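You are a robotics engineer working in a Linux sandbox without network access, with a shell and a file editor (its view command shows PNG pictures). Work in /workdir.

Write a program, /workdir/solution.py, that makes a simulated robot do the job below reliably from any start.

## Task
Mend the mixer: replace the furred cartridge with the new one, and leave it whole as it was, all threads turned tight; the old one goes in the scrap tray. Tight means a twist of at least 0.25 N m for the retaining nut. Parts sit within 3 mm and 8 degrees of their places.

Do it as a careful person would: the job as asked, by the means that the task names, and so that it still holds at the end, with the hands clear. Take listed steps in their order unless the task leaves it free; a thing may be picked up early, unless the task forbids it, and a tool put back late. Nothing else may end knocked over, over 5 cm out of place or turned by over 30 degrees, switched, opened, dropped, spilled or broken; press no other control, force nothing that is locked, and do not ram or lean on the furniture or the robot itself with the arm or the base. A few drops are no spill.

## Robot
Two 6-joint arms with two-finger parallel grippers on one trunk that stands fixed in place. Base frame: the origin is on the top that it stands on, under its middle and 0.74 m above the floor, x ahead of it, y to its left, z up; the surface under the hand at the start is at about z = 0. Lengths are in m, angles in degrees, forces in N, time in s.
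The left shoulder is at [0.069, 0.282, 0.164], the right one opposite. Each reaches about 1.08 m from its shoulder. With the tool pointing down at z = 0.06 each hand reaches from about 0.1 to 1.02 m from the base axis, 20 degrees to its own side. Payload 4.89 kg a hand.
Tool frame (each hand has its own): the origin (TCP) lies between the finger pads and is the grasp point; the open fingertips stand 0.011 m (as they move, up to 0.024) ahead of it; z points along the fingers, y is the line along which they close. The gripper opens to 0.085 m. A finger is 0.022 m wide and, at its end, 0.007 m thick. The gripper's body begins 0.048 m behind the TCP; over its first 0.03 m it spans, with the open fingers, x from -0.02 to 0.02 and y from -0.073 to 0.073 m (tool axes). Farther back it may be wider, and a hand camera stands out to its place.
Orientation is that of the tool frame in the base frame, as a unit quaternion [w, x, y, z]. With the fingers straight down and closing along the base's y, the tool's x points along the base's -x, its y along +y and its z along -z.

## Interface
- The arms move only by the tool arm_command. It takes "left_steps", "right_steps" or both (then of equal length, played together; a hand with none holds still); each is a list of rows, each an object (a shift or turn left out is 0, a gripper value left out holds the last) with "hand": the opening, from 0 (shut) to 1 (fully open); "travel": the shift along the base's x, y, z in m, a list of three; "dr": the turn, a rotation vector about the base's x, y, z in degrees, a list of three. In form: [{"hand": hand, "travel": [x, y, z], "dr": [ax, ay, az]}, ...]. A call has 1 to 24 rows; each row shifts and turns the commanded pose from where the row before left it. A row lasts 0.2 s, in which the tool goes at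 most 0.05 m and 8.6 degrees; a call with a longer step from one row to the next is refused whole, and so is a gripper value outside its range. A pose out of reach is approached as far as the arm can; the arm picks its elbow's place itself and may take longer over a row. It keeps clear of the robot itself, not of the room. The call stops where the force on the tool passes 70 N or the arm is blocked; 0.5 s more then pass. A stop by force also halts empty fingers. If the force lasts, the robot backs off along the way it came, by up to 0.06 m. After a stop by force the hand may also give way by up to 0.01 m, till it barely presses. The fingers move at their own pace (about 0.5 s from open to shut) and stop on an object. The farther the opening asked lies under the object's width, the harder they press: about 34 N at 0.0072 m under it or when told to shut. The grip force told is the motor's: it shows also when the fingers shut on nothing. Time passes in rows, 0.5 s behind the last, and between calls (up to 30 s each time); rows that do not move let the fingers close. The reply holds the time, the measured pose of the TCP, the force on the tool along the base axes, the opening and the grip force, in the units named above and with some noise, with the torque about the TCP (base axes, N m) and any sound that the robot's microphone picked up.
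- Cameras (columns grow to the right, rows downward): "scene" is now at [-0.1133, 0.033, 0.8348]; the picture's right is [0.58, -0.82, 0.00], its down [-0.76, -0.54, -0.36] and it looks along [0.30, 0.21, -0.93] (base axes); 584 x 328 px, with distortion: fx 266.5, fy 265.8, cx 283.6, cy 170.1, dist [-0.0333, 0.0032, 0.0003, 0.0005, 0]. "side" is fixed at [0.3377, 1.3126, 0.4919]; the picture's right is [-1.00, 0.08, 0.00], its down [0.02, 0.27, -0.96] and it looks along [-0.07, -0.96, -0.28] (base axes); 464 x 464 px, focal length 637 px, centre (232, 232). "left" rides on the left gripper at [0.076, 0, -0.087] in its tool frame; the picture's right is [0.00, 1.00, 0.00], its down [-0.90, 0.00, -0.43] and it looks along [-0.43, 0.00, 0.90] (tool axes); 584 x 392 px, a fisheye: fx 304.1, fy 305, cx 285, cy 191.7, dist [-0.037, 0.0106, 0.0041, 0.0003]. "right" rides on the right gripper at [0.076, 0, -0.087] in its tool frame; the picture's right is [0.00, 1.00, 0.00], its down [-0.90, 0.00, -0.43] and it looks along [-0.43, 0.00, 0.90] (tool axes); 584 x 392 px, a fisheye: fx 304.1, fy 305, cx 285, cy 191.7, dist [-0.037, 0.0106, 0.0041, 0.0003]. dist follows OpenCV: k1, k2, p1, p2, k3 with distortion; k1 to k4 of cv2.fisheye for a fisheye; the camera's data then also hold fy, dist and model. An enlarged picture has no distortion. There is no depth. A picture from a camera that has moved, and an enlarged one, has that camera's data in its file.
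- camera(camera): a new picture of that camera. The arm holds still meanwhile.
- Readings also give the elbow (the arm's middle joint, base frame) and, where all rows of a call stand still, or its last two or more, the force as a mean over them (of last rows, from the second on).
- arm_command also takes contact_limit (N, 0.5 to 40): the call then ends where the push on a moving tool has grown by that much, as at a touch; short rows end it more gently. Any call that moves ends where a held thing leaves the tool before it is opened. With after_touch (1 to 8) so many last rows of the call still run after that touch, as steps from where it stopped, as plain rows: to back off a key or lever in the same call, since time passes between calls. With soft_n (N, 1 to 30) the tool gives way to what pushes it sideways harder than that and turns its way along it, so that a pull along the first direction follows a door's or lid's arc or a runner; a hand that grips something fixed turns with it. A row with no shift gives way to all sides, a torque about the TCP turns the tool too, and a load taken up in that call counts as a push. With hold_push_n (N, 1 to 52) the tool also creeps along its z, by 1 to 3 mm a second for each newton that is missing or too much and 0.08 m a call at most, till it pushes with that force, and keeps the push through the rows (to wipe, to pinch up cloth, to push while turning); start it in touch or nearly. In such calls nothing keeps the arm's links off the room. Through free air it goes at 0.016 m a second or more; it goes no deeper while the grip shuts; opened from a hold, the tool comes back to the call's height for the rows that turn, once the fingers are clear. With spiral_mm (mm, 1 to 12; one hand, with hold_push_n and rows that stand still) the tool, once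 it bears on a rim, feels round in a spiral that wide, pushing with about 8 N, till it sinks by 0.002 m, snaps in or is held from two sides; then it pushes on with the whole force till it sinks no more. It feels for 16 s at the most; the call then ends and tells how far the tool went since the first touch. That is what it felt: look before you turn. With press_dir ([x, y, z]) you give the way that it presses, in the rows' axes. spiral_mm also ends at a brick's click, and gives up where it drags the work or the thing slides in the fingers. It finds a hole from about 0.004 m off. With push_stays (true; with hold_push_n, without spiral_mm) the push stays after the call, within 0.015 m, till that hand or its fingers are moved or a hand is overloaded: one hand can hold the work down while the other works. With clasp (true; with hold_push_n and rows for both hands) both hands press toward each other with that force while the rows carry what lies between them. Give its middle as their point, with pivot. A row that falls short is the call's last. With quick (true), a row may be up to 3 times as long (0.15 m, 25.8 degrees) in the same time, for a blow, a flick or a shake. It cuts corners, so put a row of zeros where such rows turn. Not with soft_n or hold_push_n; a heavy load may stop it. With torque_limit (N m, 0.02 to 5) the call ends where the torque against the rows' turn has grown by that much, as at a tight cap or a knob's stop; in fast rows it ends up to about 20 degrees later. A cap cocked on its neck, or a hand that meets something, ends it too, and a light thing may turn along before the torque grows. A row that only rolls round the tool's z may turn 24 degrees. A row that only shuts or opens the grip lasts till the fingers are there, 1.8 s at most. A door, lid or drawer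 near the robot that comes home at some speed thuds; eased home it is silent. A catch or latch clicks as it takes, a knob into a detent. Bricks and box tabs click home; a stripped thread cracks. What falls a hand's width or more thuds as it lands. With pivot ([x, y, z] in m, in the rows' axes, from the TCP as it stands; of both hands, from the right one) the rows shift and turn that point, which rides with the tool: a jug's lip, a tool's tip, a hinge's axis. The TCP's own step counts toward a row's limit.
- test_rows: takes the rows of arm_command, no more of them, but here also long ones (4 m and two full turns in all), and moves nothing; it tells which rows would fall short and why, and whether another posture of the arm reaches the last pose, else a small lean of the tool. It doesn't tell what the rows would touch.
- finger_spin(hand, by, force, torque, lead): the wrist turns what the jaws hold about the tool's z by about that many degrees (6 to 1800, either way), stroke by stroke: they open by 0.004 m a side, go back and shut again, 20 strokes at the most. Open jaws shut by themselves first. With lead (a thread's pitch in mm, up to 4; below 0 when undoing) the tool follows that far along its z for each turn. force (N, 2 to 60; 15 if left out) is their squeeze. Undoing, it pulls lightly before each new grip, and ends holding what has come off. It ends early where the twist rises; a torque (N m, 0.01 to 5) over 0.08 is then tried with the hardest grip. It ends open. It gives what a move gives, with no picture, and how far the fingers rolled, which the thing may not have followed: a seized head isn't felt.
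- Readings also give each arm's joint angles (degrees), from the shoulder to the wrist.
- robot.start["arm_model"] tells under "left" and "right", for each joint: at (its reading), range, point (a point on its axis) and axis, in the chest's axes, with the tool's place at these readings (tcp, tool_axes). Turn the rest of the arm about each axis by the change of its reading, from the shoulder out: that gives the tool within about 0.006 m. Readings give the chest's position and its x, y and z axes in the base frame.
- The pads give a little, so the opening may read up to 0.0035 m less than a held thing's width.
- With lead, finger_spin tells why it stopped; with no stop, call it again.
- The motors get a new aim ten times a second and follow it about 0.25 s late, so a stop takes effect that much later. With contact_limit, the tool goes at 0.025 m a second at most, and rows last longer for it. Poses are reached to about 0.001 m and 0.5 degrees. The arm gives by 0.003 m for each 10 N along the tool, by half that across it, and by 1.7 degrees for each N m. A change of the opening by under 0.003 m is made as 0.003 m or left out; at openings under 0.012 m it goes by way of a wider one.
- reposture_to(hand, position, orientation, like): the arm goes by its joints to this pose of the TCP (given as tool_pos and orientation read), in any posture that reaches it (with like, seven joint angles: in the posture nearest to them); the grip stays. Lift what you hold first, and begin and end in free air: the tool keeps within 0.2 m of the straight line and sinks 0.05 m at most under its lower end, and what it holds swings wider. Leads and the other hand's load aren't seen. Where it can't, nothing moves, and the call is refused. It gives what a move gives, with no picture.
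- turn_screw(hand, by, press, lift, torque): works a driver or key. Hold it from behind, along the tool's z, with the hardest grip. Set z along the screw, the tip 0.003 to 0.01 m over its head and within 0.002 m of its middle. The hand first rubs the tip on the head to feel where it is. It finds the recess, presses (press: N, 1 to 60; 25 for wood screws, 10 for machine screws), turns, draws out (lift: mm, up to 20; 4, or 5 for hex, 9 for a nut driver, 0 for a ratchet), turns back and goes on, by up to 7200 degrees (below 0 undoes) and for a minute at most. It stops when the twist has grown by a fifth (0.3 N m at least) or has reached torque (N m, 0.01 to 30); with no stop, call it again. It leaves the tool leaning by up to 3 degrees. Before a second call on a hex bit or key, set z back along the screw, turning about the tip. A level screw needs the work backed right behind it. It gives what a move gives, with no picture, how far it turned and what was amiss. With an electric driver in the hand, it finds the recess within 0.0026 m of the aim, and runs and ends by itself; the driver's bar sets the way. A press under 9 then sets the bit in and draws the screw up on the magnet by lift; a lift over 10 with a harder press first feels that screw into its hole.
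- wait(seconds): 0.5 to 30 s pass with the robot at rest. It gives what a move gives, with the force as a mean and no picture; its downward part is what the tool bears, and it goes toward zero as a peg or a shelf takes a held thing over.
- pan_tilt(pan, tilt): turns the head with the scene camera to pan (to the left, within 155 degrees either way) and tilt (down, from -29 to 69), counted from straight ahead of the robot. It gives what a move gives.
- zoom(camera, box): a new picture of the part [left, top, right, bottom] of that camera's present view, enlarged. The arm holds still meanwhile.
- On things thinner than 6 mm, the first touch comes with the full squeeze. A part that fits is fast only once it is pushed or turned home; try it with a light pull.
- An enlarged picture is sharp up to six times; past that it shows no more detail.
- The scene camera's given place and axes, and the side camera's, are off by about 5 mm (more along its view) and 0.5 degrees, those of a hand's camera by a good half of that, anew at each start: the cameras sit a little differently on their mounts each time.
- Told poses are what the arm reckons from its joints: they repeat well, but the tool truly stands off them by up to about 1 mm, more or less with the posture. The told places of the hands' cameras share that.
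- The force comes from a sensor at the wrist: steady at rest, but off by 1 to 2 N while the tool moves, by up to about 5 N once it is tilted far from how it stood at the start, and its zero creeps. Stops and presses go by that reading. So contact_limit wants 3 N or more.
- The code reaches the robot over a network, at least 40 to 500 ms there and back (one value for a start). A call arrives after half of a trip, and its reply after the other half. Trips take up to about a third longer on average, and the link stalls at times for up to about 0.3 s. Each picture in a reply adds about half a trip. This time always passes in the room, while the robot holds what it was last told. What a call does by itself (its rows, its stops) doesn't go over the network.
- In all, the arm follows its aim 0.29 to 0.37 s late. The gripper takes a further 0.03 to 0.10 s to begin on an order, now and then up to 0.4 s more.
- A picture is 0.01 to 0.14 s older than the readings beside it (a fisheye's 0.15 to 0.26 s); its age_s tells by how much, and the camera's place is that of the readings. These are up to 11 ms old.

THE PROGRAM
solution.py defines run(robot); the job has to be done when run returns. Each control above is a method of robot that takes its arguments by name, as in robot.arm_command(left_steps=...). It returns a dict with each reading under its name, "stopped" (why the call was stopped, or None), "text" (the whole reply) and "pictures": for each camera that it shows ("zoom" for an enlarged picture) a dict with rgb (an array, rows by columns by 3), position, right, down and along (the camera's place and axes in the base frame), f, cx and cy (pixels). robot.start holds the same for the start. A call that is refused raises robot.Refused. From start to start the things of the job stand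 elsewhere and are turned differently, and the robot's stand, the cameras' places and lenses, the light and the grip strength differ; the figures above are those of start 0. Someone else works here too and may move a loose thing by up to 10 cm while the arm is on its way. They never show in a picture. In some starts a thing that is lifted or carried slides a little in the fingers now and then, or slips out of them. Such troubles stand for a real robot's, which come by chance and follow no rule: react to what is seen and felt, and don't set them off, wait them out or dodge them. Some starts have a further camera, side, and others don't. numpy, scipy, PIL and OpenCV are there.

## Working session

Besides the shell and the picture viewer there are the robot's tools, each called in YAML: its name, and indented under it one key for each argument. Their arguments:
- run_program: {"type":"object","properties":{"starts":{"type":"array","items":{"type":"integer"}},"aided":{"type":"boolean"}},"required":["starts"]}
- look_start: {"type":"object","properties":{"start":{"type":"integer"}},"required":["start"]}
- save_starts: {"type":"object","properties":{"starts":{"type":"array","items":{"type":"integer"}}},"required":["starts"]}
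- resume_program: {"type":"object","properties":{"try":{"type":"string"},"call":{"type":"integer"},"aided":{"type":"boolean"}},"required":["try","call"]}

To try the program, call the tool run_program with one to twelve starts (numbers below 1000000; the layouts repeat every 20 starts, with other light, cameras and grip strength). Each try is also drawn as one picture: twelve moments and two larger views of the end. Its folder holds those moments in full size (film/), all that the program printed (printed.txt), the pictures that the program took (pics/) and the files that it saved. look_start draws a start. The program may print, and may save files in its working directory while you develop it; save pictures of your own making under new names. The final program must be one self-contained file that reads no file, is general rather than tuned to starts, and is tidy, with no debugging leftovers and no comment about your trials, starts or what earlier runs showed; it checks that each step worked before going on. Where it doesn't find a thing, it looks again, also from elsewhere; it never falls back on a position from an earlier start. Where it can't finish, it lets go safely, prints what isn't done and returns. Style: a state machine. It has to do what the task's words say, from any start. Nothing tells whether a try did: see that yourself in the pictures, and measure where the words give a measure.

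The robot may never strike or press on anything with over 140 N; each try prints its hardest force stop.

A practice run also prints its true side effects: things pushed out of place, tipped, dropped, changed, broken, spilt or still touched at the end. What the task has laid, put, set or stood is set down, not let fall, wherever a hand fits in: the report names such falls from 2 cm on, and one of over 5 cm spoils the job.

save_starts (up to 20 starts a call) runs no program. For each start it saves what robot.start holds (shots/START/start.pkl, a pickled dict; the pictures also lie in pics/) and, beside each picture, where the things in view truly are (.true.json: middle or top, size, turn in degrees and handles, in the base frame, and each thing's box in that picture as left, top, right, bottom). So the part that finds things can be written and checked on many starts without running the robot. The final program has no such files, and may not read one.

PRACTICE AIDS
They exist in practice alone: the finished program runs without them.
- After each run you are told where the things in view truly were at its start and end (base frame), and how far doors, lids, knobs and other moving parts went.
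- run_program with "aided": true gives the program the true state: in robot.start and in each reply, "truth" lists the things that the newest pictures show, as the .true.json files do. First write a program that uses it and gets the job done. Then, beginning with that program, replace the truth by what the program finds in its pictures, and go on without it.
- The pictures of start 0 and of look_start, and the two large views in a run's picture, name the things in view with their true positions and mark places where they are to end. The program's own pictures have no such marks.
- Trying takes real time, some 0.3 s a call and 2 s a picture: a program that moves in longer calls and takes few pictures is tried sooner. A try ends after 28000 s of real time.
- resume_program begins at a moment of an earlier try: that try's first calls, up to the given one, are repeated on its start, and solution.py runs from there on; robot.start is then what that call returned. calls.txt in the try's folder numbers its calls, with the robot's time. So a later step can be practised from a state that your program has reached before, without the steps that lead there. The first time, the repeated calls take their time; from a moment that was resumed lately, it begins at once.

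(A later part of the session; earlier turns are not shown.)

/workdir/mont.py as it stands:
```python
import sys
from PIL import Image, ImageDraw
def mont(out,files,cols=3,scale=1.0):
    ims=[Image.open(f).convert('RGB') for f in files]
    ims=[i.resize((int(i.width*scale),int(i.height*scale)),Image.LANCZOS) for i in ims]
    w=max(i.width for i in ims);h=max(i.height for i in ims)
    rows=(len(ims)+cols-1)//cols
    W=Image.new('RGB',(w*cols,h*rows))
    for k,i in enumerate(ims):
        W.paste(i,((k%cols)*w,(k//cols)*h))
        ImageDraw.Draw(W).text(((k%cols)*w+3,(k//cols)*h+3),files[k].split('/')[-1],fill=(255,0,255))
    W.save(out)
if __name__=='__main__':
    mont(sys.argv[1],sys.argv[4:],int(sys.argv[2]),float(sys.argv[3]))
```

```bash
cd /workdir; cat > crop.py <<'E'
import sys
from PIL import Image
# crop.py out scale cols file:x0,y0,x1,y1 ...
out,sc,cols=sys.argv[1],float(sys.argv[2]),int(sys.argv[3]);ims=[]
for a in sys.argv[4:]:
    f,b=a.split(':');i=Image.open(f).convert('RGB').crop(tuple(map(int,b.split(','))));ims.append(i.resize((int(i.width*sc),int(i.height*sc)),Image.BICUBIC))
w=max(i.width for i in ims);h=max(i.height for i in ims);W=Image.new('RGB',(w*cols,h*((len(ims)+cols-1)//cols)))
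for k,i in enumerate(ims): W.paste(i,(k%cols*w,k//cols*h))
W.save(out)
E
python3 crop.py v/a.png 2.2 3 runs/020_start16/pics/035_zoom.png:150,60,430,420 runs/013_start6/pics/217_zoom.png:160,170,440,530 runs/010_start6/pics/166_zoom.png:160,20,440,380 runs/010_start6/pics/189_zoom.png:160,40,440,440 runs/009_start6/pics/147_zoom.png:160,20,440,380 runs/006_start6/pics/064_zoom.png:160,100,440,460
```

```text
(no output)
```

View /workdir/v/a.png

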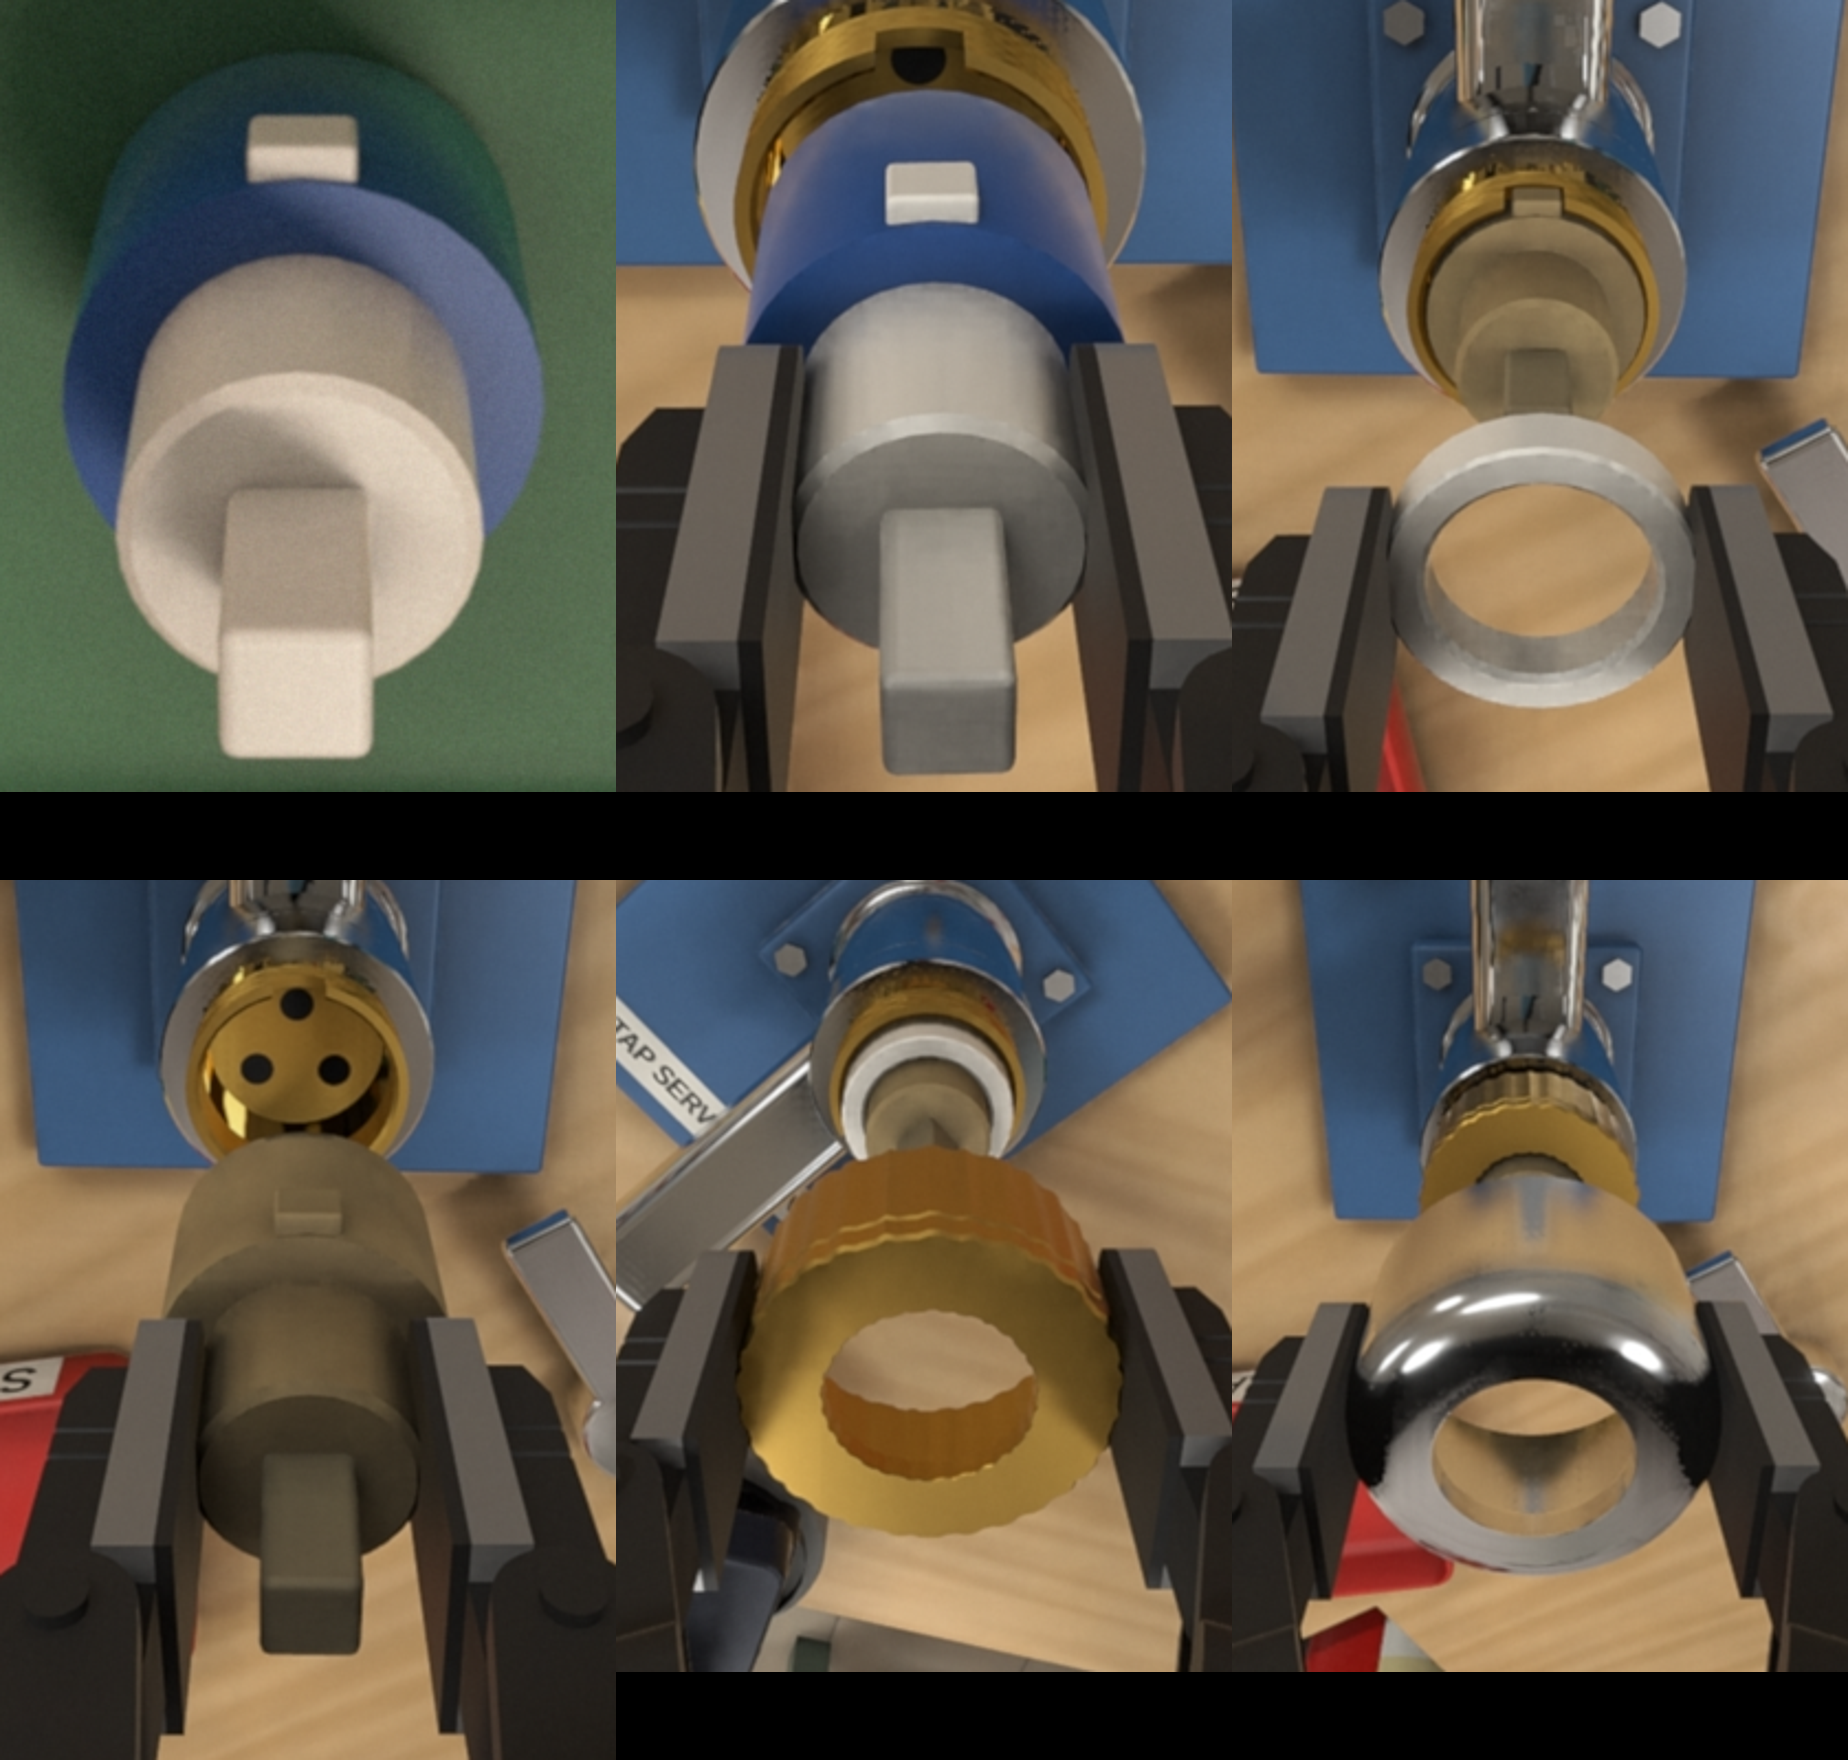

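```bash
cd /workdir; python3 - <<'E'
import pickle,numpy as np
np.set_printoptions(precision=4,suppress=True,linewidth=160)
for n in (19,16,0):
    L=pickle.load(open(f'runs/020_start{n}/log.pkl','rb'))
    s=pickle.load(open(f'shots/{n}/start.pkl','rb'))
    pic=s['pictures']['right'];C=np.array([pic['right'],pic['down'],pic['along']])
    print(n,'start',C@(np.array(s['right_tool_pos'])-pic['position'])*1000)
    for l in L[1:]:
        pic=l['pic'];C=np.array([pic['right'],pic['down'],pic['along']])
        print(n,l['tag'],C@(l['p']-pic['position'])*1000,(C@l['R'])[:,2],(C@l['R'])[0,0].round(4))
E
```

```text
19 start [ -0.4424  31.7515 111.0907]
19 mixer0 [ -0.0218  31.6713 111.0426] [-0.0016 -0.431   0.9024] -0.0016
19 mixer1 [ -0.047   31.1704 110.8453] [ 0.0003 -0.4319  0.9019] 0.0
19 mixer2 [ -0.2326  32.2724 110.9892] [-0.0016 -0.4307  0.9025] -0.0018
19 mixer3 [ -0.1911  31.8148 111.1536] [-0.0016 -0.4309  0.9024] -0.002
19 mixer4 [ -0.5842  31.5816 110.9315] [-0.0014 -0.4309  0.9024] 0.0002
19 mixer5 [ -0.3595  31.8298 111.0762] [-0.0015 -0.4311  0.9023] -0.0003
19 cart0 [ -0.5237  31.7657 111.0607] [-0.0023 -0.4307  0.9025] 0.0003
19 cart1 [ -0.381   31.6175 111.002 ] [-0.0006 -0.431   0.9024] 0.0004
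19 cart2 [ -0.3062  31.6658 111.2004] [-0.0004 -0.4307  0.9024] -0.0
16 start [  0.3162  31.9364 111.3387]
16 mixer0 [ -0.4049  31.88   111.4571] [-0.0007 -0.4289  0.9033] -0.0012
16 mixer1 [ -0.4655  31.2568 111.0472] [ 0.0001 -0.431   0.9024] -0.0024
16 mixer2 [  0.1778  32.1684 111.3492] [ 0.0003 -0.4309  0.9023] -0.0011
16 mixer3 [ -0.0851  31.9534 111.0365] [ 0.0001 -0.4289  0.9033] -0.0011
16 mixer4 [  0.0245  32.2245 111.0761] [ 0.     -0.4291  0.9033] -0.0013
16 mixer5 [ -0.3792  32.1204 111.1566] [ 0.0002 -0.4293  0.9031] -0.0016
16 cart0 [  0.3594  32.1841 110.8817] [ 0.0006 -0.4297  0.903 ] -0.0021
16 cart1 [  0.541   31.9848 111.2551] [ 0.0002 -0.4299  0.9029] -0.0023
16 cart2 [  0.2362  32.2553 111.1633] [ 0.0002 -0.4299  0.9029] -0.0022
0 start [  0.0803  32.1049 111.1873]
0 mixer0 [  0.0422  31.8158 111.2305] [-0.0024 -0.4296  0.903 ] -0.0009
0 mixer1 [ -0.2277  31.8364 111.3324] [-0.0009 -0.4325  0.9015] -0.0022
0 mixer2 [  0.8456  31.533  110.9085] [-0.0021 -0.429   0.9033] -0.0021
0 mixer3 [  0.3317  31.9875 111.3422] [-0.0016 -0.4298  0.903 ] -0.0023
0 mixer4 [  0.5075  31.7221 110.9861] [ 0.0006 -0.4306  0.9026] 0.0004
0 mixer5 [  0.39    32.1363 111.1398] [-0.0003 -0.4295  0.9031] -0.0
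0 cart0 [ -0.1359  32.2346 111.0816] [-0.001  -0.4314  0.9022] 0.0
0 cart1 [ -0.037   32.1792 111.1735] [-0.0011 -0.4315  0.9021] -0.0001
0 cart2 [  0.0019  31.8909 111.0511] [-0.001  -0.4317  0.9021] -0.0003
```

```bash
cd /workdir; python3 - <<'E'
import pickle,numpy as np
np.set_printoptions(precision=2,suppress=True,linewidth=160)
m=np.array([0,31.9,111.1])/1000
for n in (19,16,0):
    L=pickle.load(open(f'runs/020_start{n}/log.pkl','rb'))
    s=pickle.load(open(f'shots/{n}/start.pkl','rb'))
    for h in ('left','right'):
        pic=s['pictures'][h];C=np.array([pic['right'],pic['down'],pic['along']])
        print(n,'start',h,(pic['position']+C.T@m-np.array(s[h+'_tool_pos']))*1000)
    for l in L[1:]:
        pic=l['pic'];C=np.array([pic['right'],pic['down'],pic['along']])
        print(n,l['tag'],(pic['position']+C.T@m-l['p'])*1000,l['p'])
E
grep -h "^v\|^c[0-9]" runs/020_start19/printed.txt | cut -c1-170
```

```text
19 start left [ 1.   -0.25 -0.26]
19 start right [0.14 0.45 0.06]
19 mixer0 [0.23 0.03 0.05] [0.23 0.2  0.25]
19 mixer1 [-0.07  0.78  0.08] [0.23 0.2  0.25]
19 mixer2 [-0.02  0.38 -0.26] [0.23 0.2  0.25]
19 mixer3 [0.05 0.19 0.09] [0.27 0.21 0.25]
19 mixer4 [ 0.35  0.59 -0.01] [0.27 0.21 0.33]
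19 mixer5 [0.08 0.36 0.01] [0.26 0.2  0.21]
19 cart0 [0.27 0.48 0.01] [0.35 0.38 0.15]
19 cart1 [0.37 0.3  0.02] [0.35 0.38 0.11]
19 cart2 [0.23 0.26 0.21] [0.32 0.39 0.1 ]
16 start left [ 0.56  0.66 -0.62]
16 start right [-0.13 -0.33  0.19]
16 mixer0 [-0.43  0.02  0.34] [0.21 0.08 0.25]
16 mixer1 [-0.75 -0.22  0.21] [0.21 0.08 0.25]
16 mixer2 [-0.27 -0.29  0.12] [0.21 0.08 0.25]
16 mixer3 [-0.09  0.01 -0.07] [0.22 0.12 0.25]
16 mixer4 [-0.08 -0.28 -0.17] [0.22 0.12 0.33]
16 mixer5 [-0.42 -0.06 -0.04] [0.22 0.11 0.22]
16 cart0 [-0.18 -0.35 -0.32] [0.35 0.31 0.15]
16 cart1 [-0.15 -0.53  0.1 ] [0.35 0.31 0.11]
16 cart2 [-0.35 -0.23 -0.1 ] [0.32 0.31 0.1 ]
0 start left [ 1.12  0.42 -0.45]
0 start right [-0.23 -0.08 -0.01]
0 mixer0 [-0.03 -0.05  0.16] [0.25 0.1  0.25]
0 mixer1 [-0.16  0.17  0.25] [0.25 0.1  0.25]
0 mixer2 [-0.93 -0.14 -0.01] [0.25 0.1  0.25]
0 mixer3 [-0.39 -0.03  0.17] [0.27 0.07 0.25]
0 mixer4 [-0.32 -0.44 -0.03] [0.27 0.07 0.33]
0 mixer5 [-0.45 -0.   -0.06] [0.26 0.08 0.21]
0 cart0 [-0.28  0.13 -0.17] [0.3  0.38 0.15]
0 cart1 [-0.27  0.03 -0.06] [0.3  0.38 0.11]
0 cart2 [ 0.04  0.   -0.05] [0.27 0.38 0.1 ]
v0           t=21.1 p=[0.2275 0.2049 0.2493] yaw=1.0 F=[0.5, -0.5, 0.4] M=[0.07, 0.07, 0.03] w=0.0853 g=0.1  e=[-0.5 -0.1 -0.7] tilt=[ 0.12 -0.11]
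v1           t=25.2 p=[0.2275 0.2047 0.2496] yaw=91.0 F=[0.3, -0.2, -0.1] M=[0.03, 0.05, 0.01] w=0.0853 g=0.1  e=[-0.5 -0.3 -0.4] tilt=[0.08 0.08]
v2           t=31.4 p=[0.2274 0.2048 0.2494] yaw=-49.0 F=[-0.2, -0.3, 0.0] M=[0.05, -0.01, 0.02] w=0.0853 g=0.1  e=[-0.6 -0.2 -0.6] tilt=[-0.05 -0.1 ]
v3           t=34.4 p=[0.2678 0.2056 0.2492] yaw=1.0 F=[-0.2, 0.6, 0.1] M=[-0.12, -0.02, 0.01] w=0.0853 g=0.0  e=[-0.1939 -0.0981 -0.8   ] tilt=[ 0.   -0.11]
v4           t=36.5 p=[0.2675 0.2052 0.3299] yaw=0.9 F=[-0.5, -0.3, -0.5] M=[0.02, -0.06, -0.01] w=0.0853 g=0.1  e=[-0.4939 -0.4981 -0.1   ] tilt=[ 0.   -0.11]
v5           t=38.8 p=[0.2578 0.205  0.2146] yaw=0.9 F=[0.0, -0.5, 0.6] M=[0.05, 0.03, 0.03] w=0.0853 g=0.0  e=[-0.1954 -0.5236 -0.4   ] tilt=[ 0.   -0.11]
c0           t=44.3 p=[0.3471 0.3838 0.1499] yaw=-14.3 F=[-0.4, -0.5, 0.2] M=[0.05, -0.05, 0.01] w=0.0853 g=0.0  e=[ 0.0208 -0.7004 -0.1   ] tilt=[-0.11  0.01]
c1           t=46.4 p=[0.3471 0.3843 0.1099] yaw=-14.3 F=[0.2, 0.4, 0.5] M=[-0.08, 0.03, 0.01] w=0.0853 g=0.0  e=[ 0.0208 -0.2004 -0.1   ] tilt=[-0.1   0.13]
c2           t=48.5 p=[0.3179 0.3915 0.1002] yaw=-14.3 F=[0.8, -0.1, -0.5] M=[0.03, 0.14, 0.0] w=0.0853 g=0.0  e=[-0.0703 -0.2581  0.2   ] tilt=[-0.1   0.13]
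```

```bash
mkdir -p /workdir/dev; cd /workdir/dev; cat > geo0.py <<'E'
import pickle,numpy as np,cv2
from scipy.optimize import least_squares
from scipy.spatial.transform import Rotation as Rot
np.set_printoptions(precision=2,suppress=True,linewidth=160)
L=pickle.load(open('../runs/020_start19/log.pkl','rb'))
def ray(pic,u,v):
    d=pic['right']*(u-pic['cx'])/pic['f']+pic['down']*(v-pic['cy'])/pic['f']+pic['along'];return d/np.linalg.norm(d)
def tri(obs):
    A=np.zeros((3,3));b=np.zeros(3)
    for k,u,v in obs:
        p=L[k]['pic'];d=ray(p,u,v);M=np.eye(3)-np.outer(d,d);A+=M;b+=M@p['position']
    X=np.linalg.solve(A,b);return (X-[0.228,0.205,0])*1000
s=1/0.66
def m(k,x,y):
    return (k,(x-385*(k%5))*s,(y-385*(k//5))*s)
print('corner FL',tri([m(1,454,40),m(2,1116,42),m(3,1320,55),m(5,45,425)]))
print('corner FR',tri([m(1,694,40),m(5,331,425),m(6,706,397)]))
print('corner BL',tri([m(1,481,303),m(2,787,42),m(3,1484,208),m(5,72,764)]))
print('bolt FL',tri([m(1,531,178),m(2,968,133),m(3,1364,178),m(5,136,595)]))
print('bolt BL',tri([m(2,863,134),m(3,1418,224)]))
print('block FL',tri([m(1,518,165),m(2,984,118),m(3,1362,162),m(5,121,579)]))
print('label',tri([m(1,486,55),m(2,1098,81),m(3,1314,85),m(5,83,443)]),tri([m(1,488,83),m(2,1069,81),m(3,1328,95),m(5,85,478)]))
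print('blue',tri([m(1,560,317),m(2,915,284),m(3,1362,313),m(5,173,697)]))
print('red',tri([m(1,590,317),m(2,915,316),m(3,1378,296),m(5,206,697)]))
print('lever tip',tri([m(1,539,62),m(3,1215,168),m(5,152,393)]))
print('spout tip',tri([m(1,545,14),m(3,1238,122)]))
E
python3 geo0.py
```

```text
corner FL [-64.62 -18.6  226.37]
corner FR [-104.03   70.37   10.56]
corner BL [  2.67 -18.14 224.05]
bolt FL [-22.67 -16.06  -6.56]
bolt BL [ 54.86   6.32 -99.78]
block FL [-32.18 -19.86   5.83]
label [-83.61 -23.66  89.27] [-71.6  -22.92  93.96]
blue [  1.63  -5.7  182.06]
red [  1.55   5.67 181.73]
lever tip [-90.92 -13.63 136.05]
spout tip [-122.81  -16.18    7.82]
```

```bash
cd /workdir/dev; sed -i '/^print/d' geo0.py; cat >> geo0.py <<'E'
print('corner FL',tri([m(1,454,40),m(2,1116,42),m(5,45,425)]))
print('corner FR',tri([m(1,694,40),m(5,331,425),m(3,1320,55)]))
print('corner BL',tri([m(1,481,303),m(2,787,42),m(5,72,764)]))
print('corner BR',tri([m(1,670,302),m(2,812,291),m(3,1484,208),m(5,307,763)]))
print('bolt FL',tri([m(1,531,178),m(2,968,133),m(5,136,595)]))
print('bolt FR',tri([m(1,619,178),m(3,1364,178),m(5,242,595)]))
print('block FL',tri([m(1,518,165),m(2,984,118),m(5,121,579)]))
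print('label',tri([m(1,486,55),m(2,1098,81),m(5,83,443)]),tri([m(1,488,83),m(2,1069,81),m(5,85,478)]))
print('lever tip',tri([m(1,610,62),m(3,1215,168),m(5,225,393)]))
print('spout tip',tri([m(1,604,14),m(3,1238,122)]))
E
python3 geo0.py
```

```text
corner FL [-98.55 -71.8   31.01]
corner FR [-102.48   66.85   27.91]
corner BL [ 68.99 -68.94  30.62]
corner BR [65.42 70.89 29.39]
bolt FL [-24.32 -28.11  46.27]
bolt FR [-25.93  26.01  41.01]
block FL [-31.9  -35.7   46.67]
label [-91.13 -53.35  34.42] [-76.52 -53.19  33.81]
lever tip [-83.05   8.18 188.49]
spout tip [-105.04    9.84  107.98]
```

```bash
cd /workdir/dev; cat > vis.py <<'E'
import numpy as np, cv2
from scipy.optimize import least_squares
from scipy.spatial.transform import Rotation

def frame(position=(0, 0, 0), yaw=0.0, rotation=None):
    T = np.eye(4)
    T[:3, :3] = Rotation.from_euler('z', yaw, degrees=True).as_matrix() if rotation is None else rotation
    T[:3, 3] = position
    return T

def nudge(x):
    """Pose change from a shift in mm and a rotation vector in degrees."""
    return frame(np.asarray(x[:3]) / 1000, rotation=Rotation.from_rotvec(x[3:6], degrees=True).as_matrix())

def apply(T, points):
    return np.asarray(points) @ T[:3, :3].T + T[:3, 3]

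inv = np.linalg.inv

def yaw_of(T):
    return np.degrees(np.arctan2(T[1, 0], T[0, 0]))

class View:
    def __init__(self, picture, correction=np.eye(4)):
        self.rgb = cv2.GaussianBlur(picture['rgb'].astype(np.float32), (0, 0), 0.8)
        axes = np.array([picture['right'], picture['down'], picture['along']]).T
        self.pose = frame(picture['position'], rotation=Rotation.from_matrix(axes).as_matrix()) @ correction
        self.f, self.centre = picture['f'], np.array([picture['cx'], picture['cy']])
        self.blinds = []

    def pixels(self, points, pose=None):
        q = apply(inv(self.pose if pose is None else pose), points)
        return self.f * q[..., :2] / np.maximum(q[..., 2:], 1e-3) + self.centre

    def colours(self, uv):
        flat = uv.reshape(-1, 2).astype(np.float32)
        pad = -len(flat) % 1024
        flat = np.vstack([flat, np.zeros((pad, 2), np.float32)]).reshape(-1, 1024, 2)
        out = cv2.remap(self.rgb, flat, None, cv2.INTER_LINEAR, borderMode=cv2.BORDER_REPLICATE)
        return out.reshape(-1, 3)[:uv.size // 2].reshape(uv.shape[:-1] + (3,))

    def shows(self, uv, margin=3):
        return np.all((uv > margin) & (uv < np.array(self.rgb.shape[1::-1]) - 1 - margin), axis=-1)

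ANY = (0, 0, 0)

def edge(points, outward, tangents, tint):
    n = len(points)
    return np.hstack([np.broadcast_to(np.asarray(a, float), (n, 3)) for a in (points, outward, tangents, tint)])

def circle(r, z, tint=ANY, centre=(0, 0), n=60, arc=(0, 360), slope=0.0):
    a = np.radians(arc[0] + (np.arange(n) + 0.5) / n * (arc[1] - arc[0]))
    radial = np.stack([np.cos(a), np.sin(a), 0 * a], 1)
    return edge(radial * r + [*centre, z], radial, np.cross([0, 0, 1], radial), tint)

def line(a, b, outward, tint=ANY, n=12):
    a, b = np.array(a, float), np.array(b, float)
    return edge(a + np.outer((np.arange(n) + 0.5) / n, b - a), outward, (b - a) / np.linalg.norm(b - a), tint)

def rectangle(x0, x1, y0, y1, z, tint=ANY, n=12):
    return np.vstack([line((x0, y0, z), (x1, y0, z), (0, -1, 0), tint, n), line((x0, y1, z), (x1, y1, z), (0, 1, 0), tint, n),
                      line((x0, y0, z), (x0, y1, z), (-1, 0, 0), tint, n), line((x1, y0, z), (x1, y1, z), (1, 0, 0), tint, n)])

def tube(r, z0, z1, bore=-1.0):
    return lambda p: (p[..., 2] > z0) & (p[..., 2] < z1) & (np.abs(np.hypot(p[..., 0], p[..., 1]) - (r + bore) / 2) < (r - bore) / 2)

def box(x0, x1, y0, y1, z0, z1):
    return lambda p: np.all((p > (x0, y0, z0)) & (p < (x1, y1, z1)), axis=-1)

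def hidden(points, eye, solids, start=0.0015):
    d = eye - points
    d /= np.linalg.norm(d, axis=1, keepdims=True)
    steps = start + np.concatenate([np.arange(0, 0.02, 0.001), np.arange(0.02, 0.3, 0.003)])
    rays = points[:, None] + steps[:, None] * d[:, None]
    return np.any([s(rays).any(1) for s in solids], axis=0) if solids else np.zeros(len(points), bool)

def normals(view, pose, E):
    uv = view.pixels(apply(pose, E[:, :3]))
    t = view.pixels(apply(pose, E[:, :3] + 1e-4 * E[:, 6:9])) - uv
    t /= np.linalg.norm(t, axis=1, keepdims=True) + 1e-12
    n = t[:, ::-1] * [1, -1]
    o = view.pixels(apply(pose, E[:, :3] + 1e-4 * E[:, 3:6])) - uv
    return uv, n * np.where(np.sum(n * o, 1) < 0, -1, 1)[:, None], t

def strength(step, tint):
    """Edge strength of a colour step (inside minus outside)."""
    signed = np.sum(step * tint, -1)
    return np.where(np.any(tint, -1), signed, np.linalg.norm(step, axis=-1) / np.sqrt(3))

def find_edges(view, pose, E, reach):
    uv, n, t = normals(view, pose, E)
    scale = view.f / np.linalg.norm(apply(pose, E[:, :3]).mean(0) - view.pose[:3, 3])
    far = max(3.0, reach * scale)
    s = np.arange(-np.ceil(far) - 1, np.ceil(far) + 1.1, 0.5)
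    grid = uv[:, None, None] + s[:, None, None] * n[:, None, None] + np.arange(-2, 3)[:, None] * t[:, None, None]
    c = view.colours(grid).mean(2)
    g = strength(c[:, :-4] - c[:, 4:], E[:, None, 9:12])
    s = s[2:-2]
    peak = (g[:, 1:-1] >= g[:, :-2]) & (g[:, 1:-1] > g[:, 2:])
    k = np.argmax(peak * g[:, 1:-1] * np.exp(-(s[1:-1] / far) ** 2), 1) + 1
    i = np.arange(len(E))
    a, b, c = g[i, k - 1], g[i, k], g[i, k + 1]
    shift = s[k] + 0.25 * (a - c) / np.minimum(a - 2 * b + c, -1e-6)
    good = peak[i, k - 1] & (b > 3) & view.shows(uv)
    return uv + np.where(good, shift, 0)[:, None] * n, n, good * np.clip(b / 12, 0, 1)
E
cat > geo1.py <<'E'
import pickle,sys
from vis import *
np.set_printoptions(precision=2,suppress=True,linewidth=160)
BLUE=(-0.7,0,0.7);RED=(0.8,-0.4,-0.4);WH=(0.9,0,-0.3)
G=dict(x0=-70,x1=108,y=75,z=12,dz=184,dy=6,dr=3,bx=30,bz=32,br=4.5,l0=83,l1=99,ly=56)
def model(g):
    g={k:v/1000 for k,v in g.items()}
    return np.vstack([rectangle(g['x0'],g['x1'],-g['y'],g['y'],g['z'],BLUE,30),
      circle(g['dr'],g['dz'],BLUE,(0,g['dy']),16),circle(g['dr'],g['dz'],RED,(0,-g['dy']),16),
      rectangle(g['l0'],g['l1'],-g['ly'],g['ly'],g['z'],WH,14)]+[circle(g['br'],g['bz'],WH,(a*g['bx'],b*g['bx']),12) for a in(-1,1) for b in(-1,1)])
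solids=[tube(.032,.03,.05),tube(.028,.03,.18),box(0,.122,-.018,.018,.07,.11),box(0,.096,-.016,.016,.16,.2)]
def draw(v,pose,E,m,name):
    im=cv2.resize(v.rgb,None,fx=2,fy=2).astype(np.uint8).copy()
    for p in v.pixels(apply(pose,E[:,:3])): cv2.circle(im,tuple(((p+.25)*2*8).astype(int)),12,(255,255,0),-1,cv2.LINE_AA,3)
    for p,w in zip(m[0],m[2]):
        if w>0: cv2.circle(im,tuple(((p+.25)*2*8).astype(int)),8,(255,0,255),-1,cv2.LINE_AA,3)
    cv2.imwrite(name,im[...,::-1])
if __name__=='__main__':
  keys=list(G)
  for n in (19,16,0):
    L=pickle.load(open(f'../runs/020_start{n}/log.pkl','rb'))[1:7]
    d=next(t for t in L[0]['truth'] if 'dome' in t['name'])
    base=frame([*d['centre'][:2],0],d['yaw']-90)
    views=[View(l['pic']) for l in L]
    if len(sys.argv)>1:
        for v,l in zip(views,L): v.pose[:3,3]=l['p']-v.pose[:3,:3]@np.array([0,.0319,.1111])
    told=[v.pose.copy() for v in views]
    x=np.r_[np.zeros(12),[G[k] for k in keys]];x0=x.copy()
    sig=np.r_[3,3,3,.3,.3,.3,3,3,.3,.05,.05,1,[10]*len(keys)];sig[12+keys.index('y')]=10
    for reach in (.008,.005,.003,.002,.001,.001):
        pose=base@nudge(x[6:12]);E=model(dict(zip(keys,x[12:])));M=[]
        for v,t in zip(views,told):
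            v.pose=t@nudge(x[:6]);m=find_edges(v,pose,E,reach)
            vis=~hidden(E[:,:3],apply(inv(pose),v.pose[:3,3]),solids);vis[120:152]=True
            M.append((m[0],m[1],m[2]*vis))
        def res(x):
            P=apply(base@nudge(x[6:12]),model(dict(zip(keys,x[12:])))[:,:3])
            return np.concatenate([np.sum((v.pixels(P,t@nudge(x[:6]))-m[0])*m[1],1)*m[2] for v,t,m in zip(views,told,M)]+[(x-x0)/sig])
        r=least_squares(res,x,loss='cauchy',f_scale=max(.6,reach*400));x=r.x
    print(n,'cal',x[:6],'pose',x[6:12]);print({k:round(v,2) for k,v in zip(keys,x[12:].tolist())})
    rr=r.fun[:-len(x)].reshape(len(views),-1)
    print([round(float(np.median(np.abs(a[m[2]>0]))),2) for a,m in zip(rr,M)])
    for i in (0,1): draw(views[i],base@nudge(x[6:12]),model(dict(zip(keys,x[12:])))[M[i][2]>0],M[i],f'../v/g{n}_{i}.png')
E
time python3 geo1.py; python3 geo1.py tool; cd ..; python3 mont.py v/a.png 2 0.8 v/g19_0.png v/g19_1.png
```

```text
19 cal [  0.12  -0.26 -10.87   0.1    0.33  -0.17] pose [-0.65 -0.9   0.    0.01 -0.04  0.54]
{'x0': -69.72, 'x1': 109.69, 'y': 74.69, 'z': 18.68, 'dz': 181.45, 'dy': 5.97, 'dr': 2.95, 'bx': 28.95, 'bz': 37.19, 'br': 4.58, 'l0': 85.97, 'l1': 102.18, 'ly': 55.28}
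[0.38, 0.17, 0.28, 0.19, 0.12, 0.18]
16 cal [ 1.52 -0.25 -0.62 -0.13 -0.07  0.32] pose [ 0.64 -0.73 -0.   -0.04 -0.07 -0.26]
{'x0': -69.71, 'x1': 109.6, 'y': 74.69, 'z': 11.62, 'dz': 174.05, 'dy': 5.99, 'dr': 2.97, 'bx': 28.94, 'bz': 29.72, 'br': 4.62, 'l0': 85.91, 'l1': 102.19, 'ly': 55.29}
[0.22, 0.22, 0.21, 0.12, 0.15, 0.22]
0 cal [  2.89  13.63 -25.69  -0.08   0.03  -0.1 ] pose [ 0.61 -0.89  0.   -0.06 -0.07 -0.56]
{'x0': -69.65, 'x1': 109.65, 'y': 74.72, 'z': 47.11, 'dz': 209.5, 'dy': 5.99, 'dr': 2.96, 'bx': 28.94, 'bz': 65.6, 'br': 4.56, 'l0': 86.04, 'l1': 102.17, 'ly': 55.19}
[0.3, 0.19, 0.28, 0.32, 0.08, 0.38]
19 cal [ -0.39  -0.58 -11.16  -0.02   0.34   0.04] pose [-0.85 -0.54  0.   -0.1   0.06  0.36]
{'x0': -69.73, 'x1': 109.72, 'y': 74.7, 'z': 18.85, 'dz': 181.44, 'dy': 5.98, 'dr': 2.96, 'bx': 28.97, 'bz': 37.25, 'br': 4.58, 'l0': 86.02, 'l1': 102.23, 'ly': 55.26}
[0.12, 0.1, 0.08, 0.25, 0.11, 0.24]
16 cal [ 1.23  0.01 -0.73 -0.12  0.06 -0.08] pose [ 0.14 -0.27 -0.01  0.   -0.05  0.17]
{'x0': -69.82, 'x1': 109.81, 'y': 74.83, 'z': 11.15, 'dz': 173.87, 'dy': 6.01, 'dr': 2.97, 'bx': 28.98, 'bz': 29.55, 'br': 4.63, 'l0': 86.13, 'l1': 102.47, 'ly': 55.4}
[0.15, 0.15, 0.13, 0.21, 0.14, 0.24]
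0 cal [ 2.8   0.35  0.98 -0.22  0.08 -0.28] pose [ 0.18 -1.08  0.   -0.04 -0.02 -0.37]
{'x0': -69.62, 'x1': 109.67, 'y': 74.72, 'z': 17.36, 'dz': 178.98, 'dy': 6.03, 'dr': 2.98, 'bx': 28.98, 'bz': 35.73, 'br': 4.56, 'l0': 86.03, 'l1': 102.21, 'ly': 55.21}
[0.2, 0.22, 0.3, 0.23, 0.1, 0.3]
real	0m4.719s
user	0m8.732s
sys	0m0.107s
```

View /workdir/v/a.png

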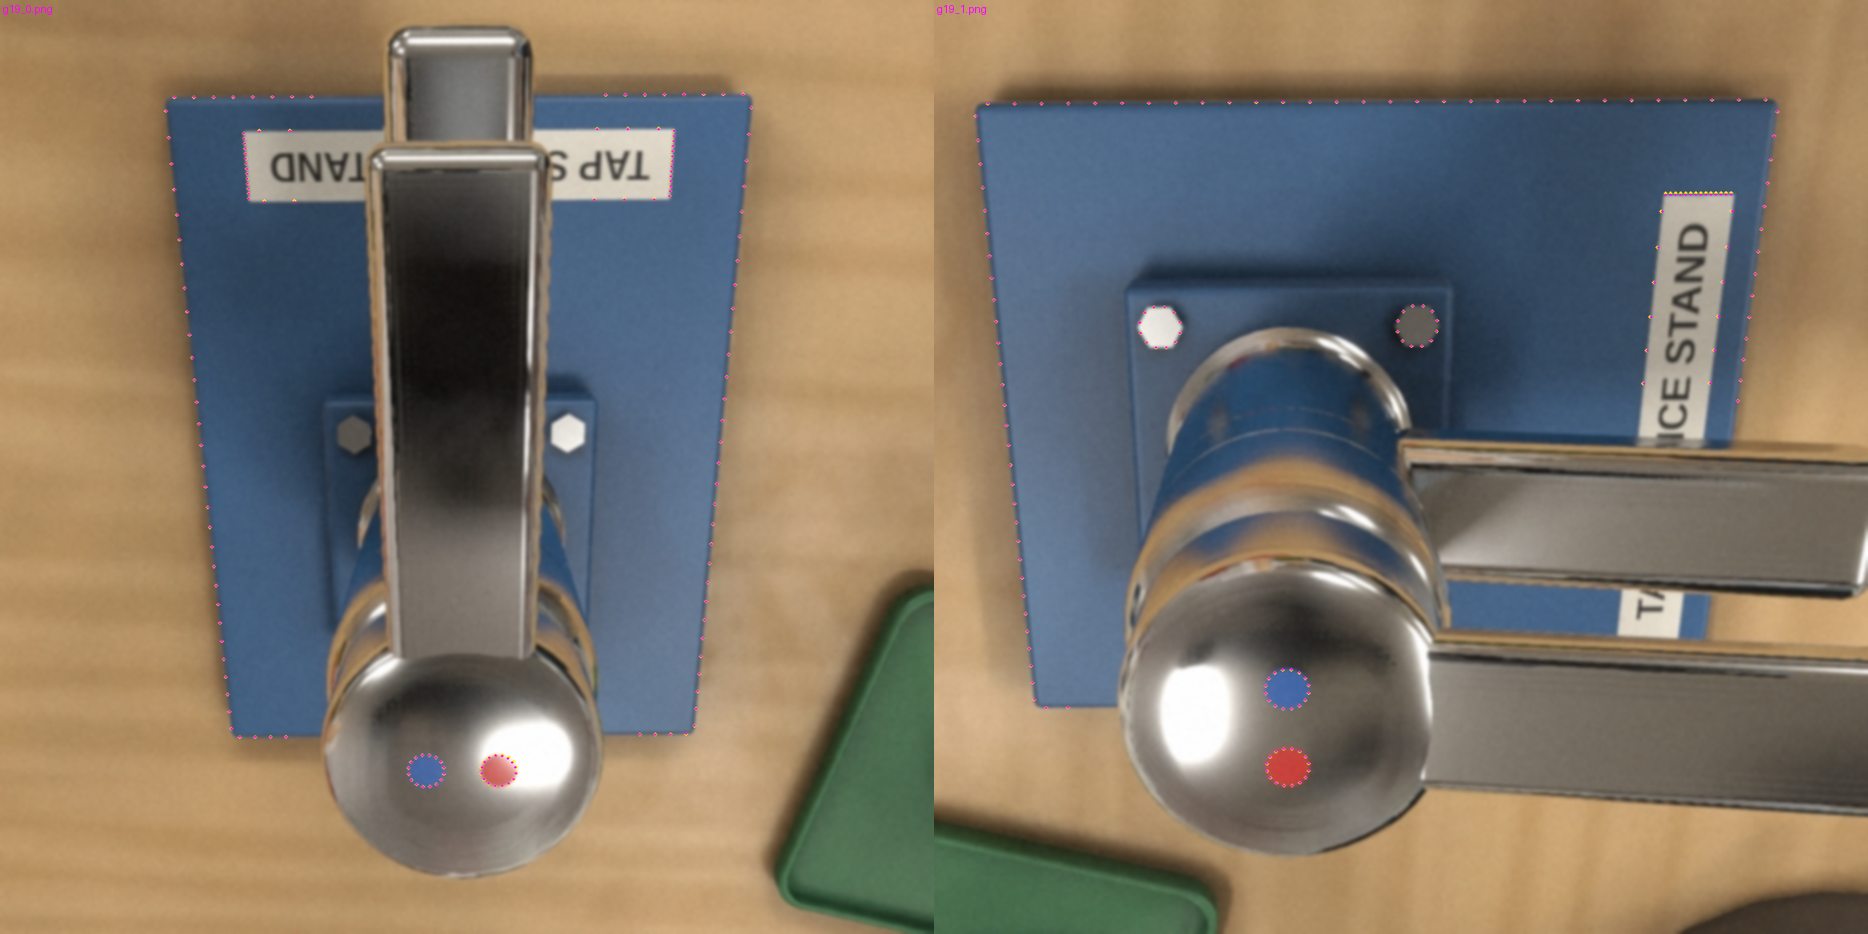

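```bash
cd /workdir/dev; cat > geo2.py <<'E'
import pickle,sys
from vis import *
import geo1
from geo1 import draw,BLUE,RED,WH
G=dict(x0=-69.7,x1=109.7,y=74.7,z=16,dz=178.4,dy=6,dr=3,bx=29,bz=34.3,br=4.6,l0=86,l1=102.2,ly=55.3,
  br_=17.5,bz_=30,nr=12,nr2=11.6,nz=49.5,sw=4.9,lw=4,lx=19.5,lz0=20,lz1=26)
BG=(0,-.7,.7)
def cmodel(g):
    g={k:v/1000 for k,v in g.items()};s=g['sw']
    return np.vstack([circle(g['br_'],g['bz_'],BG,n=60),circle(g['nr'],g['bz_'],WH,n=24,arc=(-70,70)),circle(g['nr2'],g['nz'],WH,n=30,arc=(100,260)),
      line((-s,-s*.7,.0678),(-s,s*.7,.0678),(-1,0,0),WH,8),line((-s*.7,s,.0678),(s*.7,s,.0678),(0,1,0),WH,8),line((-s*.7,-s,.0678),(s*.7,-s,.0678),(0,-1,0),WH,8),
      line((g['lx'],-.003,g['lz0']),(g['lx'],.003,g['lz0']),(1,0,0),WH,8),
      *[line((g['lx']-.0005,a*g['lw'],g['lz0']+.001),(g['lx']-.0005,a*g['lw'],g['lz1']-.001),(0,a,0),WH,6) for a in(-1,1)],
      ])
cs=[tube(.017,0,.0295),tube(.0115,0,.049),box(-.0046,.0046,-.0046,.0046,0,.0675)]
keys=list(G)
for n in (19,16,0):
    L=pickle.load(open(f'../runs/020_start{n}/log.pkl','rb'))[1:]
    d=next(t for t in L[0]['truth'] if 'dome' in t['name']);c=next(t for t in L[-1]['truth'] if 'new cart' in t['name'])
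    base=[frame([*d['centre'][:2],0],d['yaw']-90),frame([*c['centre'][:2],0.004],c['yaw']-90)@frame([-.001,0,0])]
    views=[View(l['pic']) for l in L]
    if len(sys.argv)>1:
        for v,l in zip(views,L): v.pose[:3,3]=l['p']-v.pose[:3,:3]@np.array([0,.0319,.1111])
    told=[v.pose.copy() for v in views]
    x=np.r_[np.zeros(18),[G[k] for k in keys]];x0=x.copy()
    sig=np.r_[3,3,3,.3,.3,.3,3,3,.1,.1,.1,1,3,3,.1,.1,.1,1,[3]*len(keys)]
    def parts(x):
        g=dict(zip(keys,x[18:]));a=(base[0]@nudge(x[6:12]),geo1.model(g),geo1.solids);b=(base[1]@nudge(x[12:18]),cmodel(g),cs)
        return [a]*6+[b]*3
    for reach in (.005,.003,.002,.001,.001,.0007):
        M=[]
        for v,t,(pose,E,so) in zip(views,told,parts(x)):
            v.pose=t@nudge(x[:6]);m=find_edges(v,pose,E,reach)
            vis=~hidden(E[:,:3],apply(inv(pose),v.pose[:3,3]),so)
            if so is geo1.solids: vis[120:152]=True
            M.append((m[0],m[1],m[2]*vis))
        def res(x):
            r=np.concatenate([np.sum((v.pixels(apply(pose,E[:,:3]),t@nudge(x[:6]))-m[0])*m[1],1)*m[2]*(1 if so is geo1.solids else .4) for v,t,m,(pose,E,so) in zip(views,told,M,parts(x))])
            f=max(.6,reach*400)
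            return np.r_[np.sign(r)*f*np.sqrt(np.log1p((r/f)**2))*.5,(x-x0)/sig]
        r=least_squares(res,x);x=r.x
    print(n,'cal',x[:6],'pose',x[6:18]);print({k:round(v,2) for k,v in zip(keys,x[18:].tolist())})
    for i in (6,8):
        pose,E,so=parts(x)[i];draw(views[i],pose,E[M[i][2]>0],M[i],f'../v/g{n}_{i}.png')
E
time python3 geo2.py; python3 geo2.py tool; cd ..; python3 crop.py v/a.png 1.3 2 v/g19_6.png:250,200,950,950 v/g19_8.png:250,200,950,950
```

```text
19 cal [ 0.36 -2.39 -5.86  0.12  0.27 -0.09] pose [-0.7  -0.93 -0.01  0.02 -0.05  0.45 -0.76 -1.61  0.    0.01  0.    0.27]
{'x0': -69.61, 'x1': 109.56, 'y': 74.59, 'z': 13.68, 'dz': 176.33, 'dy': 5.95, 'dr': 2.94, 'bx': 28.93, 'bz': 32.33, 'br': 4.57, 'l0': 85.89, 'l1': 102.08, 'ly': 55.21, 'br_': 17.49, 'bz_': 30.28, 'nr': 11.96, 'nr2': 12.0, 'nz': 49.42, 'sw': 4.5, 'lw': 3.87, 'lx': 19.42, 'lz0': 21.79, 'lz1': 26.0}
16 cal [ 1.42  0.78 -2.9  -0.13 -0.02  0.19] pose [ 0.6  -0.67 -0.01 -0.03 -0.05 -0.12  0.09  0.39  0.   -0.01  0.   -0.18]
{'x0': -69.64, 'x1': 109.59, 'y': 74.65, 'z': 14.3, 'dz': 176.6, 'dy': 6.0, 'dr': 2.97, 'bx': 28.94, 'bz': 32.55, 'br': 4.62, 'l0': 85.9, 'l1': 102.15, 'ly': 55.26, 'br_': 17.59, 'bz_': 30.02, 'nr': 12.04, 'nr2': 12.04, 'nz': 49.3, 'sw': 4.46, 'lw': 3.88, 'lx': 19.61, 'lz0': 21.66, 'lz1': 26.0}
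0 cal [ 2.99 -0.72  4.21 -0.08  0.02 -0.09] pose [ 0.53 -0.85 -0.01 -0.05 -0.05 -0.56 -0.21 -0.29  0.01 -0.01 -0.    0.23]
{'x0': -69.67, 'x1': 109.83, 'y': 74.82, 'z': 13.55, 'dz': 176.13, 'dy': 6.0, 'dr': 2.96, 'bx': 28.99, 'bz': 32.06, 'br': 4.56, 'l0': 86.22, 'l1': 102.39, 'ly': 55.25, 'br_': 17.53, 'bz_': 30.68, 'nr': 11.99, 'nr2': 11.91, 'nz': 50.0, 'sw': 4.53, 'lw': 3.82, 'lx': 19.61, 'lz0': 22.69, 'lz1': 26.0}
19 cal [-0.29 -2.6  -6.43  0.    0.32  0.07] pose [-0.81 -0.52 -0.01 -0.09  0.03  0.32 -0.64 -0.77  0.   -0.01  0.01  0.12]
{'x0': -69.71, 'x1': 109.59, 'y': 74.64, 'z': 13.97, 'dz': 176.56, 'dy': 5.98, 'dr': 2.95, 'bx': 28.94, 'bz': 32.6, 'br': 4.57, 'l0': 85.92, 'l1': 102.11, 'ly': 55.22, 'br_': 17.54, 'bz_': 30.35, 'nr': 11.99, 'nr2': 12.05, 'nz': 49.48, 'sw': 4.5, 'lw': 3.88, 'lx': 19.44, 'lz0': 21.78, 'lz1': 26.0}
16 cal [ 1.14  0.93 -2.34 -0.1   0.09 -0.13] pose [ 0.12 -0.25 -0.01  0.   -0.04  0.23 -0.22  0.08  0.01 -0.01  0.    0.1 ]
{'x0': -69.7, 'x1': 109.7, 'y': 74.74, 'z': 13.44, 'dz': 175.96, 'dy': 6.0, 'dr': 2.97, 'bx': 28.95, 'bz': 31.95, 'br': 4.62, 'l0': 86.04, 'l1': 102.35, 'ly': 55.33, 'br_': 17.54, 'bz_': 30.26, 'nr': 12.01, 'nr2': 12.04, 'nz': 49.35, 'sw': 4.45, 'lw': 3.86, 'lx': 19.59, 'lz0': 22.06, 'lz1': 26.0}
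0 cal [ 2.97 -0.59  3.47 -0.19  0.02 -0.17] pose [ 0.16 -1.1  -0.   -0.04 -0.03 -0.49 -1.01 -0.16  0.01 -0.01  0.    0.31]
{'x0': -69.57, 'x1': 109.63, 'y': 74.68, 'z': 14.88, 'dz': 176.54, 'dy': 6.02, 'dr': 2.98, 'bx': 28.96, 'bz': 33.32, 'br': 4.55, 'l0': 85.99, 'l1': 102.16, 'ly': 55.17, 'br_': 17.66, 'bz_': 30.22, 'nr': 12.08, 'nr2': 12.0, 'nz': 49.71, 'sw': 4.5, 'lw': 3.85, 'lx': 19.76, 'lz0': 22.22, 'lz1': 26.0}
real	0m12.677s
user	0m23.740s
sys	0m0.118s
```

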